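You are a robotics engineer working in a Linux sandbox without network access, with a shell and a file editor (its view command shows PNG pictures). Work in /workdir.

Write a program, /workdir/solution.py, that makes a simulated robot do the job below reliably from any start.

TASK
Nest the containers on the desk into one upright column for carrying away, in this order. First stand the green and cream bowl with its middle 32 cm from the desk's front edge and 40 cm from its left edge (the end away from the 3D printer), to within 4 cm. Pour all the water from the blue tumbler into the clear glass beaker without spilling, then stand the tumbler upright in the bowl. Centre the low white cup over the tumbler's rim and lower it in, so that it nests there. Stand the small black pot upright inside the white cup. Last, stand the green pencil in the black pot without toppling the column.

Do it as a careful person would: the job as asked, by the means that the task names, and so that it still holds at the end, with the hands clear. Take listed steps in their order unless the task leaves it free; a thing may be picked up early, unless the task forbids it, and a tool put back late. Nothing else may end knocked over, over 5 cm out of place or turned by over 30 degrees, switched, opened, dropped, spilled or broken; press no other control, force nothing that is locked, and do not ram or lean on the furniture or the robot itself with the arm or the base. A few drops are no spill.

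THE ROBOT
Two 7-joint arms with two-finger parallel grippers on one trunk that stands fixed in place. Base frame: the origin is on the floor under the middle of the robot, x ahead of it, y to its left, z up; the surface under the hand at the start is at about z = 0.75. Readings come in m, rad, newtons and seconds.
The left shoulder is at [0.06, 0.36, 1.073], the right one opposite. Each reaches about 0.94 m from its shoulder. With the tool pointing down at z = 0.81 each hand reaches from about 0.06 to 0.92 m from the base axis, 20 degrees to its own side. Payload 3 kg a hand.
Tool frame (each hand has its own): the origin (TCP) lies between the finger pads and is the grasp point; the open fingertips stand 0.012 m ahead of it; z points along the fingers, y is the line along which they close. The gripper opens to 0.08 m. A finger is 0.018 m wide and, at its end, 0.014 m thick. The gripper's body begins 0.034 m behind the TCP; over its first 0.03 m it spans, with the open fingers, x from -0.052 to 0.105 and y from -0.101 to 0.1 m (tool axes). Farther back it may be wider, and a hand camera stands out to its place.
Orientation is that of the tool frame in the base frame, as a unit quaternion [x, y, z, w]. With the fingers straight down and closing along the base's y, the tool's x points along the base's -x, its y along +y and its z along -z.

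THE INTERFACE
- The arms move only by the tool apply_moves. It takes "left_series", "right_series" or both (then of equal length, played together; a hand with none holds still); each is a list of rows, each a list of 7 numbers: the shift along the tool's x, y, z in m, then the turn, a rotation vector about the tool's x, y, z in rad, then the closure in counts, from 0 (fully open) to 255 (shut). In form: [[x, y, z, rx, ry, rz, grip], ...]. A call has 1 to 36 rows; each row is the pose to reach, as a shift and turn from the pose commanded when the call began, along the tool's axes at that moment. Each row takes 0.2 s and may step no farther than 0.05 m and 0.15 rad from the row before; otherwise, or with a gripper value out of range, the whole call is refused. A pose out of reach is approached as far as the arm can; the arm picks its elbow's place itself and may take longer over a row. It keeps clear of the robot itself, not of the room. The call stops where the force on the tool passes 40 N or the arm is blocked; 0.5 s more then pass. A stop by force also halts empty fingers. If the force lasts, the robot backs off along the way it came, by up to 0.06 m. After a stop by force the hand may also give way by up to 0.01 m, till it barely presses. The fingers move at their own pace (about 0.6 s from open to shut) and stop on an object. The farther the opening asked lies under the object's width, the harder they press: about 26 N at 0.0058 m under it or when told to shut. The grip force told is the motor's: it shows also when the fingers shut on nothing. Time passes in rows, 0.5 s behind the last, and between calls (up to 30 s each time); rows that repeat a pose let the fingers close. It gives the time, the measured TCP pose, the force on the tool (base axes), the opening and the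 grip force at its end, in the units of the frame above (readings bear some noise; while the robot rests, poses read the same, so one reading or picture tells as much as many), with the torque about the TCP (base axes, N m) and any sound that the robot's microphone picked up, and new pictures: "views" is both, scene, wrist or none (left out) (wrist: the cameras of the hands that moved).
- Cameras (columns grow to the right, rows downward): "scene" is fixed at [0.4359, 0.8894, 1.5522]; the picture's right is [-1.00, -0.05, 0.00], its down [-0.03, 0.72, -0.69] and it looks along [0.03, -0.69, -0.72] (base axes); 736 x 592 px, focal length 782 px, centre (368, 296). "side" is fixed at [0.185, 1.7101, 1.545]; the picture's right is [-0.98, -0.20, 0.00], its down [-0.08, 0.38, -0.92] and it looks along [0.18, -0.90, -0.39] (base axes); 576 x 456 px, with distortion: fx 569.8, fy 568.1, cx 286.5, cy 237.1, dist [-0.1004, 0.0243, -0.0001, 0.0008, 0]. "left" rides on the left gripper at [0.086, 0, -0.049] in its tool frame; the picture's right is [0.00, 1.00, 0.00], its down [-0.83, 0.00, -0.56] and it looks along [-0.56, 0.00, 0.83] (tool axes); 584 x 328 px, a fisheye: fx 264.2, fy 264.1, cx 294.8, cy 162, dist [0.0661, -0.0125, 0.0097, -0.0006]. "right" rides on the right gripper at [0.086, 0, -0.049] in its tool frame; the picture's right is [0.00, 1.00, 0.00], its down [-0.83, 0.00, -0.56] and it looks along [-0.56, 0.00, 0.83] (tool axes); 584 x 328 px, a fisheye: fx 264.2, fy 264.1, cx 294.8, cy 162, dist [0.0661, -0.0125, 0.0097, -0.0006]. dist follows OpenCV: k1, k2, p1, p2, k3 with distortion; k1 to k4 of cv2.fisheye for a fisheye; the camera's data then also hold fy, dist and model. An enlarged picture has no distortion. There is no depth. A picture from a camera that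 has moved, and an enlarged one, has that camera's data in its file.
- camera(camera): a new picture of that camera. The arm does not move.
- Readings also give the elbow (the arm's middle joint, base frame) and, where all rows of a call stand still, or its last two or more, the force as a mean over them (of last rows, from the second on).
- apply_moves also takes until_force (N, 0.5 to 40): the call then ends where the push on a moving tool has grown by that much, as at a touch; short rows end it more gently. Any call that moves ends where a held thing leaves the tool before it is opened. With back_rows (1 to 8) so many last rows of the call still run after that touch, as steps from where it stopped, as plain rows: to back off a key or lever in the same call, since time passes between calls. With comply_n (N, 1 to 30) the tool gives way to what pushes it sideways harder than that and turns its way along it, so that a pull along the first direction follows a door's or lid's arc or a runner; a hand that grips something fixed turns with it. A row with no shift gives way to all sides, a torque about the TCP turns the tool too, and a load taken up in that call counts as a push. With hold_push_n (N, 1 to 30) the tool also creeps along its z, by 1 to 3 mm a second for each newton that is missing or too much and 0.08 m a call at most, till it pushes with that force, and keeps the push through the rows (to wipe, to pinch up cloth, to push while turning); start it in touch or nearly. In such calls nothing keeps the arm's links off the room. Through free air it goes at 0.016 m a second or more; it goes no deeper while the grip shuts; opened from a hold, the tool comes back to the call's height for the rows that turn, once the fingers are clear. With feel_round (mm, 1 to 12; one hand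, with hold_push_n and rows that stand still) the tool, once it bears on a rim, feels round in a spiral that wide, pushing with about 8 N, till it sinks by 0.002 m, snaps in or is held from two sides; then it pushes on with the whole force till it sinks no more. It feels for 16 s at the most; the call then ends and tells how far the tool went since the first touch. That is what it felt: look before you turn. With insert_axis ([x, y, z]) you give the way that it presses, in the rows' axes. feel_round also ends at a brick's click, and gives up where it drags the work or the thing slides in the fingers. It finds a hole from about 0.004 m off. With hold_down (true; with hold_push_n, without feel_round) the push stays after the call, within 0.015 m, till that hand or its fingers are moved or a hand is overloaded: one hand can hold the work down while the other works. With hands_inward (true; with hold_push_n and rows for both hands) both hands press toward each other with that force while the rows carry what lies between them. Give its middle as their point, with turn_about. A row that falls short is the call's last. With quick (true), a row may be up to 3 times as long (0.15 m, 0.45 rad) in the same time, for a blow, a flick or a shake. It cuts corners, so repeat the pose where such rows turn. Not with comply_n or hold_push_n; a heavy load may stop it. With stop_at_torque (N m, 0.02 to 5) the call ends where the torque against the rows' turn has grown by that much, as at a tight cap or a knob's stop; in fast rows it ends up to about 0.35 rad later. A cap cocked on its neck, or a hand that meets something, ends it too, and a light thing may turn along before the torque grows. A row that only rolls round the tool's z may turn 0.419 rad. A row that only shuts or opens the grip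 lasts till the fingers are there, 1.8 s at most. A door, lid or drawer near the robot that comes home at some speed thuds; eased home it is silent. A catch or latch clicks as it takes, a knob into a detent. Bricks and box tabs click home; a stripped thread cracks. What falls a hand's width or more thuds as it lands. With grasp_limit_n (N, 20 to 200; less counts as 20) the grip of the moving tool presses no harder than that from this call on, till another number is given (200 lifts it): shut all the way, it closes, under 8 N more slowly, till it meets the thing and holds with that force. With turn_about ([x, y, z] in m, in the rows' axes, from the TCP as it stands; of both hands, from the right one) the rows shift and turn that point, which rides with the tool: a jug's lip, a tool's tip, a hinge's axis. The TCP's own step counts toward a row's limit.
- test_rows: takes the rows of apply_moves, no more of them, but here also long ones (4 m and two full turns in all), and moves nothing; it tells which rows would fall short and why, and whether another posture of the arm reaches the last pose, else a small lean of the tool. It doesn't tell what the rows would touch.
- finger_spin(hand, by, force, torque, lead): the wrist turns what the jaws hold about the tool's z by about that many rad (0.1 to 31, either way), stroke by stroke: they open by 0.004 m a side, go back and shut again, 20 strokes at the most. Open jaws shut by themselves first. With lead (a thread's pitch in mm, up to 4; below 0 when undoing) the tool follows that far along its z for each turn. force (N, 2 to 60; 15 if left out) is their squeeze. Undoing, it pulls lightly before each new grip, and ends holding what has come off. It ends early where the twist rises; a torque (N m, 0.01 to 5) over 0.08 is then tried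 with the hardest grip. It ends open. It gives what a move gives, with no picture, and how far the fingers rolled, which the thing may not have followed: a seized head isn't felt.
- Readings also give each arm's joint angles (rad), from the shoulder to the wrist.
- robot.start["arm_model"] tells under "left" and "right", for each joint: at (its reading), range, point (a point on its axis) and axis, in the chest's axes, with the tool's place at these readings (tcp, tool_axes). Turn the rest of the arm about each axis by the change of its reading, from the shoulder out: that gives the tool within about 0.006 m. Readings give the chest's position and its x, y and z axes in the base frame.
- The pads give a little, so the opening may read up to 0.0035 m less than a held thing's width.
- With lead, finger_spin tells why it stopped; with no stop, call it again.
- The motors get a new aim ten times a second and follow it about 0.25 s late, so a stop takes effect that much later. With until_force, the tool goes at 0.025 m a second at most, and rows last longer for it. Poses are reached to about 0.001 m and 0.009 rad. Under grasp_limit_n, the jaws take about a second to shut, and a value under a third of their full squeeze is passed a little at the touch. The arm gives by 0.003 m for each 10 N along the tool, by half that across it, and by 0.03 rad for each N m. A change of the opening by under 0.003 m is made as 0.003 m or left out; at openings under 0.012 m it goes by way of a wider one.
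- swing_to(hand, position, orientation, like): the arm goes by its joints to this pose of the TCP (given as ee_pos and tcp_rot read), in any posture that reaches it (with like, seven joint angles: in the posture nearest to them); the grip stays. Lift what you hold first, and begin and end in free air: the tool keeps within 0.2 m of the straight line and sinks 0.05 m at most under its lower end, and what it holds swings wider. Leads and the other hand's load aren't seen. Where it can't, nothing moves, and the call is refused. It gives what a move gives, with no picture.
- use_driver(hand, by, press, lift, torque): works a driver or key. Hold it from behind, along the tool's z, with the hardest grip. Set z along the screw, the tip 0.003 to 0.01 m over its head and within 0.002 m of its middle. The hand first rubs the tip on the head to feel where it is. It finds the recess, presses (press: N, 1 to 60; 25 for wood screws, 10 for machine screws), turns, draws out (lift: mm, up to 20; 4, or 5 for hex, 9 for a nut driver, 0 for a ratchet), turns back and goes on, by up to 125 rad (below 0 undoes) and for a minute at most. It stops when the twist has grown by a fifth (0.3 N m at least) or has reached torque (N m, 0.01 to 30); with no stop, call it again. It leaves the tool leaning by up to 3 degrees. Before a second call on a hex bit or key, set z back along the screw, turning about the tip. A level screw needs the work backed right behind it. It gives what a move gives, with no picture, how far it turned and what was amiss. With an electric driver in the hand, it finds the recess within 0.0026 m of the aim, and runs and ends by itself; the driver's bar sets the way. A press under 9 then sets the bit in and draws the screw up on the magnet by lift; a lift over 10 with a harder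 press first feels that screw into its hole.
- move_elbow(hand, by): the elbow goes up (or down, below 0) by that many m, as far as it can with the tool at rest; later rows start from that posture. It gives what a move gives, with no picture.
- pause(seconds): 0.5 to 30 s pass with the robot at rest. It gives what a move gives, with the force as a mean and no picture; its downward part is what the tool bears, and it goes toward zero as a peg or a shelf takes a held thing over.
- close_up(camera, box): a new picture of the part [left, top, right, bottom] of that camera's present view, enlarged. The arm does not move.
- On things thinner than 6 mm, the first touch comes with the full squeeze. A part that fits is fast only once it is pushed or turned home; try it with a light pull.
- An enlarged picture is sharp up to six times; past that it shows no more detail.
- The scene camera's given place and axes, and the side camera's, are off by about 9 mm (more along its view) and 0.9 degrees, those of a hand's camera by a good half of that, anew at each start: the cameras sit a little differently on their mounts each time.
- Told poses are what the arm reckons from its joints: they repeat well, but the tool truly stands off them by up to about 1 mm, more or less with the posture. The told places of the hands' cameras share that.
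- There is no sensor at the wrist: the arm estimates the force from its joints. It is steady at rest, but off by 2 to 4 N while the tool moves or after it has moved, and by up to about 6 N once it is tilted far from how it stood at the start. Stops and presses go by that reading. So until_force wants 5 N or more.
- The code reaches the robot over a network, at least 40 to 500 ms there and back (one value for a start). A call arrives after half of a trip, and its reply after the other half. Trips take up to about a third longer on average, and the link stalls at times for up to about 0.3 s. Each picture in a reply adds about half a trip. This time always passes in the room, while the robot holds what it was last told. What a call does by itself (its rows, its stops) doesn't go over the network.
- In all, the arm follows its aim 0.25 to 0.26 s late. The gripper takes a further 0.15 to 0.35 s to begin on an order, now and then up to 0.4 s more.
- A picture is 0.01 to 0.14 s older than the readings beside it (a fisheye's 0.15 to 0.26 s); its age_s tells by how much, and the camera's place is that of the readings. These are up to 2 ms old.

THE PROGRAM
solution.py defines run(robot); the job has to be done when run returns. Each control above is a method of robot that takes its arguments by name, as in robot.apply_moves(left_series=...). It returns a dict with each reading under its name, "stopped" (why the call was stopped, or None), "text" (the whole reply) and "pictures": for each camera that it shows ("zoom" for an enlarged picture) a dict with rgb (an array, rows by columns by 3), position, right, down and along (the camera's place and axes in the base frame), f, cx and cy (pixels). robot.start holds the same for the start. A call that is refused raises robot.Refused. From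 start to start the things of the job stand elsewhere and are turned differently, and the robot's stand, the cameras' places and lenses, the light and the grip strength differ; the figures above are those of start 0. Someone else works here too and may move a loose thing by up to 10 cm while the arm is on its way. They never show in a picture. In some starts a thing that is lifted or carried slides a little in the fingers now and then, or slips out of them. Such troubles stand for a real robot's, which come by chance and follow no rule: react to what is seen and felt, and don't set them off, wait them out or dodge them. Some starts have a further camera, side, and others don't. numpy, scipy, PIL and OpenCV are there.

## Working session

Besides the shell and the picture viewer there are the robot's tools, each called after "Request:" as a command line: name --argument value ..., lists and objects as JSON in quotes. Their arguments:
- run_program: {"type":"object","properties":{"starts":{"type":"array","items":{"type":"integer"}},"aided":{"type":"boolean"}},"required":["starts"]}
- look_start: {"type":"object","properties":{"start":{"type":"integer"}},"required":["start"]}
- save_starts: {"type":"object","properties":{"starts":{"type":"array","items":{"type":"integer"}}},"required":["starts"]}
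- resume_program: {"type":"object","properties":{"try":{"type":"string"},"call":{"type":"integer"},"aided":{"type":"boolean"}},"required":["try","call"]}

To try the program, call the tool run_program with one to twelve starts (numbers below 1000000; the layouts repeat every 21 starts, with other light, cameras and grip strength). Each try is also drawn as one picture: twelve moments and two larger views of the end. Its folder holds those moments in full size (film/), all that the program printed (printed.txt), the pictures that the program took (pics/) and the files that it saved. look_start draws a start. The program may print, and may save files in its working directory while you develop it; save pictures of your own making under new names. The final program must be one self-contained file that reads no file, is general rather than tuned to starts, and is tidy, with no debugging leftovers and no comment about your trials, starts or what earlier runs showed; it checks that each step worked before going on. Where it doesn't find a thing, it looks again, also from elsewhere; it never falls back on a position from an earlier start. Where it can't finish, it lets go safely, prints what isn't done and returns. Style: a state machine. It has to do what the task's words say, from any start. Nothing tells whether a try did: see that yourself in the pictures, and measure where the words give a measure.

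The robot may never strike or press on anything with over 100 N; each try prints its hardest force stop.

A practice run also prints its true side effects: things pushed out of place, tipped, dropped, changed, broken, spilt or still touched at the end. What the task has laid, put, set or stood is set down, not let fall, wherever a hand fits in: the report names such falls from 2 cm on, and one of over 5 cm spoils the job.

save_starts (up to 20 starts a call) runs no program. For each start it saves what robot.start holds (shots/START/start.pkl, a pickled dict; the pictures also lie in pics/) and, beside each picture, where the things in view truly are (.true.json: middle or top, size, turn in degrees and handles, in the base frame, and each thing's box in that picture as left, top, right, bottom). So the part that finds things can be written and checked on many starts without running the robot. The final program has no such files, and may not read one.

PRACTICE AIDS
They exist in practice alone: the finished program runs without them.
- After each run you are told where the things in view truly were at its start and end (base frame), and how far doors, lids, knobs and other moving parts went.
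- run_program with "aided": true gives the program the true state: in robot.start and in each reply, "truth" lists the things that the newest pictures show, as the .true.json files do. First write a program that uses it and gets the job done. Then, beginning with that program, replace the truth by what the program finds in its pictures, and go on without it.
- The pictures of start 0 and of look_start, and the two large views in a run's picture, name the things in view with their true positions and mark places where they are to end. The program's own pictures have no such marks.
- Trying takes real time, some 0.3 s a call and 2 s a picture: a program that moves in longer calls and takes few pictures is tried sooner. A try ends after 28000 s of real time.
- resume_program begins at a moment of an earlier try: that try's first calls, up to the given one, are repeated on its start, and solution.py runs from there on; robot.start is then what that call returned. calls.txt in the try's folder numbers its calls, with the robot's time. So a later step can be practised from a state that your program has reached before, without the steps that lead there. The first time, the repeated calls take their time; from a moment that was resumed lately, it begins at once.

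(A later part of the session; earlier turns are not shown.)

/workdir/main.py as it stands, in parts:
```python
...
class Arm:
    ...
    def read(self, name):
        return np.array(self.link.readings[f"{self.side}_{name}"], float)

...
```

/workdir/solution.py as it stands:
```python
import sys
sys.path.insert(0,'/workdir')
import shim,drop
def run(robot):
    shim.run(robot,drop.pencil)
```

Request:
run_program --starts '[401,408,407,414,305]' --aided true

```text
start 401: the program ran to its end; ended at 398 s after 183 calls; force stops 0; side effects: none; picture: runs/030_start401/film.png
truly, at the start (base frame, m): bowl middle [0.727, -0.036, 0.783], turned -82.0 degrees; black desk top top [0.6, 0.07, 0.75], turned -90.0 degrees; water tumbler middle [0.446, 0.091, 0.798], turned 107.0 degrees; lab beaker middle [0.785, 0.144, 0.797], turned -119.0 degrees; bowl top [0.727, -0.036, 0.754], turned -82.0 degrees; desiccant cup middle [0.548, -0.034, 0.773], turned -66.0 degrees; printed pot middle [0.474, 0.173, 0.779], turned -90.0 degrees; silica cup top [0.548, -0.034, 0.754], turned -66.0 degrees; pencil middle [0.527, -0.174, 0.754], turned -108.0 degrees; tool stand top [0.474, 0.173, 0.754], turned -90.0 degrees; print head lead middle [0.566, -0.359, 1.046]; parts bin middle [0.913, -0.112, 1.262], turned -90.0 degrees; parts bin middle [0.913, -0.005, 1.262], turned -90.0 degrees; spray button middle [0.528, -0.24, 0.858], slid to -0.0 (shut 0.0, open 0.004); gantry end stop middle [0.613, -0.324, 0.886], slid to -0.0 (shut 0.0, open 0.002); gantry lead middle [0.711, -0.319, 0.896]
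truly, at the end (base frame, m): bowl middle [0.634, 0.061, 0.783], turned -109.0 degrees; black desk top top [0.6, 0.07, 0.75], turned -90.0 degrees; water tumbler middle [0.639, 0.062, 0.802], turned 102.0 degrees; lab beaker middle [0.785, 0.144, 0.797], turned -119.0 degrees; bowl top [0.634, 0.061, 0.754], turned -109.0 degrees; desiccant cup middle [0.639, 0.062, 0.825], turned -78.0 degrees; printed pot middle [0.634, 0.061, 0.835], turned -102.0 degrees; silica cup top [0.64, 0.062, 0.806], turned -78.0 degrees; pencil middle [0.631, 0.048, 0.867], turned 77.0 degrees; tool stand top [0.635, 0.062, 0.81], turned -102.0 degrees; filament middle [0.556, -0.524, 1.144]; taped box flap middle [0.473, 0.787, 0.878], turned to 238.0 degrees (shut 0.0, open 255.0); home key middle [0.421, -0.677, 0.803], slid to -0.0 (shut 0.0, open 0.002); print key middle [0.439, -0.677, 0.811], slid to -0.0 (shut 0.0, open 0.002); file key middle [0.421, -0.709, 0.803], slid to -0.0 (shut 0.0, open 0.002); preheat key middle [0.439, -0.709, 0.811], slid to -0.0 (shut 0.0, open 0.002)
truly, parts that move: spray button slides from 0 (shut) to 4 (open) mm: -0 at the start, -0 to -0 on the way, -0 at the end; gantry end stop slides from 0 (shut) to 2 (open) mm: -0 at the start, -0 to -0 on the way, -0 at the end; home key slides from 0 (shut) to 2 (open) mm: -0 at the start, -0 to -0 on the way, -0 at the end; print key slides from 0 (shut) to 2 (open) mm: -0 at the start, -0 to -0 on the way, -0 at the end; file key slides from 0 (shut) to 2 (open) mm: -0 at the start, -0 to -0 on the way, -0 at the end; taped box flap turns from 0 (shut) to 255 (open) degrees: 238 at the start, 238 to 238 on the way, 238 at the end; preheat key slides from 0 (shut) to 2 (open) mm: -0 at the start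, -0 to -0 on the way, -0 at the end; head end stop slides from 0 (shut) to 2 (open) mm: -0 at the start, -0 to -0 on the way, -0 at the end
stacked 5

start 408: the program ran to its end; ended at 384 s after 187 calls; force stops 0; side effects: none; picture: runs/030_start408/film.png
truly, at the start (base frame, m): bowl middle [0.798, 0.058, 0.783], turned -149.0 degrees; black desk top top [0.7, 0.12, 0.75], turned -90.0 degrees; water tumbler middle [0.506, 0.285, 0.798], turned 118.0 degrees; lab beaker middle [0.751, 0.39, 0.797], turned 119.0 degrees; bowl top [0.798, 0.058, 0.754], turned -149.0 degrees; desiccant cup middle [0.533, 0.006, 0.773], turned 110.0 degrees; printed pot middle [0.438, 0.192, 0.779], turned 80.0 degrees; silica cup top [0.533, 0.006, 0.754], turned 110.0 degrees; pencil middle [0.627, -0.124, 0.754], turned -108.0 degrees; tool stand top [0.438, 0.192, 0.754], turned 80.0 degrees; print head lead middle [0.666, -0.309, 1.046]; spray button middle [0.628, -0.19, 0.858], slid to -0.0 (shut 0.0, open 0.004); gantry end stop middle [0.713, -0.274, 0.886], slid to -0.0 (shut 0.0, open 0.002); spray bottle middle [0.628, -0.19, 0.798], turned -142.0 degrees; print head middle [0.638, -0.378, 0.925], slid to 0.0 (shut 0.0, open 0.17); gantry lead middle [0.811, -0.268, 0.896]
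truly, at the end (base frame, m): bowl middle [0.722, 0.101, 0.783], turned -161.0 degrees; black desk top top [0.7, 0.12, 0.75], turned -90.0 degrees; water tumbler middle [0.722, 0.1, 0.802], turned 86.0 degrees; lab beaker middle [0.751, 0.39, 0.797], turned 119.0 degrees; bowl top [0.722, 0.101, 0.754], turned -161.0 degrees; desiccant cup middle [0.722, 0.1, 0.825], turned 112.0 degrees; printed pot middle [0.727, 0.097, 0.836], turned 68.0 degrees; silica cup top [0.723, 0.1, 0.807], turned 112.0 degrees; pencil middle [0.714, 0.093, 0.869], turned 38.0 degrees; tool stand top [0.728, 0.097, 0.811], turned 68.0 degrees; filament middle [0.656, -0.474, 1.144]
truly, parts that move: spray button slides from 0 (shut) to 4 (open) mm: -0 at the start, -0 to -0 on the way, -0 at the end; gantry end stop slides from 0 (shut) to 2 (open) mm: -0 at the start, -0 to -0 on the way, -0 at the end; print head slides from 0 (shut) to 170 (open) mm: 0 at the start, 0 to 0 on the way, 0 at the end; head end stop slides from 0 (shut) to 2 (open) mm: -0 at the start, -0 to -0 on the way, -0 at the end; printer power switch turns from -12 (shut) to 12 (open) degrees: -12 at the start, -12 to -12 on the way, -12 at the end
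stacked 5

start 407: the program ran to its end; ended at 391 s after 187 calls; force stops 0; side effects: none; picture: runs/030_start407/film.png
truly, at the start (base frame, m): bowl middle [0.827, -0.093, 0.783], turned 25.0 degrees; black desk top top [0.7, 0.12, 0.75], turned -90.0 degrees; water tumbler middle [0.513, 0.314, 0.798], turned 15.0 degrees; lab beaker middle [0.77, 0.449, 0.797], turned 128.0 degrees; bowl top [0.827, -0.093, 0.754], turned 25.0 degrees; desiccant cup middle [0.636, 0.207, 0.773], turned -82.0 degrees; printed pot middle [0.508, 0.205, 0.779], turned 97.0 degrees; silica cup top [0.636, 0.207, 0.754], turned -82.0 degrees; pencil middle [0.627, -0.124, 0.754], turned -108.0 degrees; tool stand top [0.508, 0.205, 0.754], turned 97.0 degrees; print head lead middle [0.666, -0.309, 1.046]; spray button middle [0.628, -0.19, 0.858], slid to -0.0 (shut 0.0, open 0.004); gantry end stop middle [0.713, -0.274, 0.886], slid to -0.0 (shut 0.0, open 0.002); spray bottle middle [0.628, -0.19, 0.798], turned -142.0 degrees; print head middle [0.638, -0.378, 0.925], slid to 0.0 (shut 0.0, open 0.17); sticky note middle [0.462, -0.084, 0.754], its own corners [[0.421, -0.05, 0.753], [0.427, -0.125, 0.753], [0.502, -0.119, 0.754], [0.496, -0.044, 0.754]], 100% lying open
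truly, at the end (base frame, m): bowl middle [0.72, 0.105, 0.783], turned 59.0 degrees; black desk top top [0.7, 0.12, 0.75], turned -90.0 degrees; water tumbler middle [0.72, 0.107, 0.802], turned -30.0 degrees; lab beaker middle [0.77, 0.449, 0.797], turned 128.0 degrees; bowl top [0.72, 0.105, 0.754], turned 59.0 degrees; desiccant cup middle [0.72, 0.106, 0.825], turned -82.0 degrees; printed pot middle [0.72, 0.107, 0.835], turned 97.0 degrees; silica cup top [0.721, 0.106, 0.806], turned -82.0 degrees; pencil middle [0.732, 0.103, 0.868], turned 159.0 degrees; tool stand top [0.721, 0.107, 0.81], turned 97.0 degrees; filament middle [0.656, -0.474, 1.144]
truly, parts that move: spray button slides from 0 (shut) to 4 (open) mm: -0 at the start, -0 to -0 on the way, -0 at the end; gantry end stop slides from 0 (shut) to 2 (open) mm: -0 at the start, -0 to -0 on the way, -0 at the end; print head slides from 0 (shut) to 170 (open) mm: 0 at the start, 0 to 0 on the way, 0 at the end; head end stop slides from 0 (shut) to 2 (open) mm: -0 at the start, -0 to -0 on the way, -0 at the end; printer power switch turns from -12 (shut) to 12 (open) degrees: -12 at the start, -12 to -12 on the way, -12 at the end; right box flap turns from 0 (shut) to 255 (open) degrees: 246 at the start, 246 to 246 on the way, 246 at the end
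stacked 5

start 414: the program ran to its end; ended at 399 s after 186 calls; force stops 0; side effects: none; picture: runs/030_start414/film.png
truly, at the start (base frame, m): bowl middle [0.699, 0.053, 0.783], turned -108.0 degrees; black desk top top [0.6, 0.12, 0.75], turned -90.0 degrees; water tumbler middle [0.393, 0.178, 0.798], turned -81.0 degrees; lab beaker middle [0.654, 0.39, 0.797], turned 10.0 degrees; bowl top [0.699, 0.053, 0.754], turned -108.0 degrees; desiccant cup middle [0.511, 0.15, 0.773], turned -54.0 degrees; printed pot middle [0.434, -0.118, 0.779], turned 180.0 degrees; silica cup top [0.511, 0.15, 0.754], turned -54.0 degrees; pencil middle [0.527, -0.124, 0.754], turned -108.0 degrees; tool stand top [0.434, -0.118, 0.754], turned 180.0 degrees; print head lead middle [0.566, -0.309, 1.046]; spray button middle [0.528, -0.19, 0.858], slid to -0.0 (shut 0.0, open 0.004); gantry end stop middle [0.613, -0.274, 0.886], slid to -0.0 (shut 0.0, open 0.002); print head middle [0.538, -0.378, 0.925], slid to 0.0 (shut 0.0, open 0.17); gantry lead middle [0.711, -0.269, 0.896]; filament middle [0.556, -0.474, 1.144]
truly, at the end (base frame, m): bowl middle [0.625, 0.108, 0.783], turned -112.0 degrees; black desk top top [0.6, 0.12, 0.75], turned -90.0 degrees; water tumbler middle [0.626, 0.109, 0.802], turned -81.0 degrees; lab beaker middle [0.654, 0.39, 0.797], turned 10.0 degrees; bowl top [0.625, 0.108, 0.754], turned -112.0 degrees; desiccant cup middle [0.626, 0.109, 0.825], turned -56.0 degrees; printed pot middle [0.627, 0.115, 0.835], turned 179.0 degrees; silica cup top [0.626, 0.109, 0.806], turned -56.0 degrees; pencil middle [0.639, 0.115, 0.868], turned -179.0 degrees; tool stand top [0.627, 0.115, 0.81], turned 179.0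 degrees; filament middle [0.556, -0.474, 1.144]; home key middle [0.421, -0.627, 0.803], slid to -0.0 (shut 0.0, open 0.002); print key middle [0.439, -0.627, 0.811], slid to -0.0 (shut 0.0, open 0.002); file key middle [0.421, -0.659, 0.803], slid to -0.0 (shut 0.0, open 0.002); preheat key middle [0.439, -0.659, 0.811], slid to -0.0 (shut 0.0, open 0.002); taped box flap middle [0.473, 0.837, 0.878], turned to 238.0 degrees (shut 0.0, open 255.0)
truly, parts that move: spray button slides from 0 (shut) to 4 (open) mm: -0 at the start, -0 to -0 on the way, -0 at the end; gantry end stop slides from 0 (shut) to 2 (open) mm: -0 at the start, -0 to -0 on the way, -0 at the end; print head slides from 0 (shut) to 170 (open) mm: 0 at the start, 0 to 0 on the way, 0 at the end; home key slides from 0 (shut) to 2 (open) mm: -0 at the start, -0 to -0 on the way, -0 at the end; print key slides from 0 (shut) to 2 (open) mm: -0 at the start, -0 to -0 on the way, -0 at the end; file key slides from 0 (shut) to 2 (open) mm: -0 at the start, -0 to -0 on the way, -0 at the end; preheat key slides from 0 (shut) to 2 (open) mm: -0 at the start, -0 to -0 on the way, -0 at the end; taped box flap turns from 0 (shut) to 255 (open) degrees: 238 at the start, 238 to 238 on the way, 238 at the end
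stacked 5

start 305: the program ran to its end; ended at 422 s after 185 calls; force stops 0; side effects: none; picture: runs/030_start305/film.png
truly, at the start (base frame, m): bowl middle [0.762, -0.053, 0.783], turned -90.0 degrees; black desk top top [0.65, 0.12, 0.75], turned -90.0 degrees; water tumbler middle [0.529, 0.166, 0.798], turned 73.0 degrees; lab beaker middle [0.513, 0.292, 0.797], turned 17.0 degrees; bowl top [0.762, -0.053, 0.754], turned -90.0 degrees; desiccant cup middle [0.425, 0.073, 0.773], turned -70.0 degrees; printed pot middle [0.505, -0.129, 0.779], turned 19.0 degrees; silica cup top [0.425, 0.073, 0.754], turned -70.0 degrees; pencil middle [0.577, -0.124, 0.754], turned -108.0 degrees; tool stand top [0.505, -0.129, 0.754], turned 19.0 degrees; print head lead middle [0.616, -0.309, 1.046]; filament middle [0.606, -0.474, 1.144]; print head middle [0.588, -0.378, 0.925], slid to 0.0 (shut 0.0, open 0.17); printer gantry middle [0.639, -0.408, 0.941], slid to -0.0 (shut 0.0, open 0.2); gantry end stop middle [0.663, -0.274, 0.886], slid to -0.0 (shut 0.0, open 0.002); spray button middle [0.578, -0.19, 0.858], slid to -0.0 (shut 0.0, open 0.004)
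truly, at the end (base frame, m): bowl middle [0.674, 0.098, 0.783], turned -133.0 degrees; black desk top top [0.65, 0.12, 0.75], turned -90.0 degrees; water tumbler middle [0.675, 0.098, 0.802], turned 74.0 degrees; lab beaker middle [0.513, 0.292, 0.797], turned 17.0 degrees; bowl top [0.674, 0.098, 0.754], turned -133.0 degrees; desiccant cup middle [0.675, 0.098, 0.833], turned -70.0 degrees; printed pot middle [0.676, 0.098, 0.844], turned 19.0 degrees; silica cup top [0.676, 0.098, 0.815], turned -70.0 degrees; pencil middle [0.666, 0.09, 0.877], turned 44.0 degrees; tool stand top [0.677, 0.098, 0.819], turned 19.0 degrees; filament middle [0.606, -0.474, 1.144]; home key middle [0.471, -0.627, 0.803], slid to -0.0 (shut 0.0, open 0.002); file key middle [0.471, -0.659, 0.803], slid to -0.0 (shut 0.0, open 0.002); print key middle [0.489, -0.627, 0.811], slid to -0.0 (shut 0.0, open 0.002); preheat key middle [0.489, -0.659, 0.811], slid to -0.0 (shut 0.0, open 0.002)
truly, parts that move: print head slides from 0 (shut) to 170 (open) mm: 0 at the start, 0 to 0 on the way, 0 at the end; printer gantry slides from 0 (shut) to 200 (open) mm: -0 at the start, -0 to -0 on the way, -0 at the end; gantry end stop slides from 0 (shut) to 2 (open) mm: -0 at the start, -0 to -0 on the way, -0 at the end; spray button slides from 0 (shut) to 4 (open) mm: -0 at the start, -0 to -0 on the way, -0 at the end; home key slides from 0 (shut) to 2 (open) mm: -0 at the start, -0 to -0 on the way, -0 at the end; file key slides from 0 (shut) to 2 (open) mm: -0 at the start, -0 to -0 on the way, -0 at the end; print key slides from 0 (shut) to 2 (open) mm: -0 at the start, -0 to -0 on the way, -0 at the end; preheat key slides from 0 (shut) to 2 (open) mm: -0 at the start, -0 to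 -0 on the way, -0 at the end
stacked 5
```

```bash
cd /workdir && for n in 401 408 407 414 305; do echo == $n; grep -E "setback|SWING|swung|standing pencil|column stands|Not done|force passed|thud" runs/030_start$n/log.txt | cut -c1-80; done; cp main.py solution.py; cp main.py solution_031.py; cp -r src src_031; python -m pyflakes main.py 2>&1 | head; python - <<'E'
import ast,re
s=open('/workdir/main.py').read()
t=ast.parse(s)
names=[n.id for x in t.body if isinstance(x,ast.Assign) for tg in x.targets for n in ast.walk(tg) if isinstance(n,ast.Name)]+[n.name for n in ast.walk(t) if isinstance(n,(ast.FunctionDef,ast.ClassDef))]
print('unused:',[n for n in names if len(re.findall(r'\b'+n+r'\b',s))<2])
E
```

```text
== 401
      swung 0.8 294.5 293.2
      eyes standing pencil in=False m=0.78 off=27.9 lean=39 true tilt=133 | bow 
  setback: the column is not seen whole
      swung 0.0 133.1 131.9
      eyes standing pencil in=True m=0.65 off=4.3 lean=27 true tilt=117 | bow [1
The column stands.
== 408
      swung 0.7 311.4 309.3
      eyes standing pencil in=False m=0.70 off=26.8 lean=42 true tilt=131 | bow 
  setback: the column is not seen whole
      swung 0.0 139.9 138.6
      eyes standing pencil in=True m=0.77 off=1.2 lean=31 true tilt=114 | bow [1
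The column stands.
== 407
      swung 0.0 307.2 305.5
      eyes standing pencil in=False m=0.72 off=23.3 lean=2 true tilt=90 | bow [-
  setback: the column is not seen whole
      swung 0.0 186.3 172.9
      eyes standing pencil in=True m=0.78 off=7.1 lean=24 true tilt=67 | bow [-1
The column stands.
== 414
      swung 0.0 292.2 292.0
      eyes standing pencil in=False m=0.71 off=27.4 lean=40 true tilt=107 | bow 
  setback: the column is not seen whole
      swung 0.0 85.3 83.4
      eyes standing pencil in=True m=0.79 off=8.0 lean=24 true tilt=98 | bow [0,
The column stands.
== 305
  setback: the left arm stopped: stopped in row 5 (left hand): the held thing le
      SWING 13.0
      swung 16.9 299.4 270.0
      eyes standing pencil in=True m=0.78 off=1.2 lean=29 true tilt=110 | bow [-
The column stands.
python3.13: No module named pyflakes
unused: []
```

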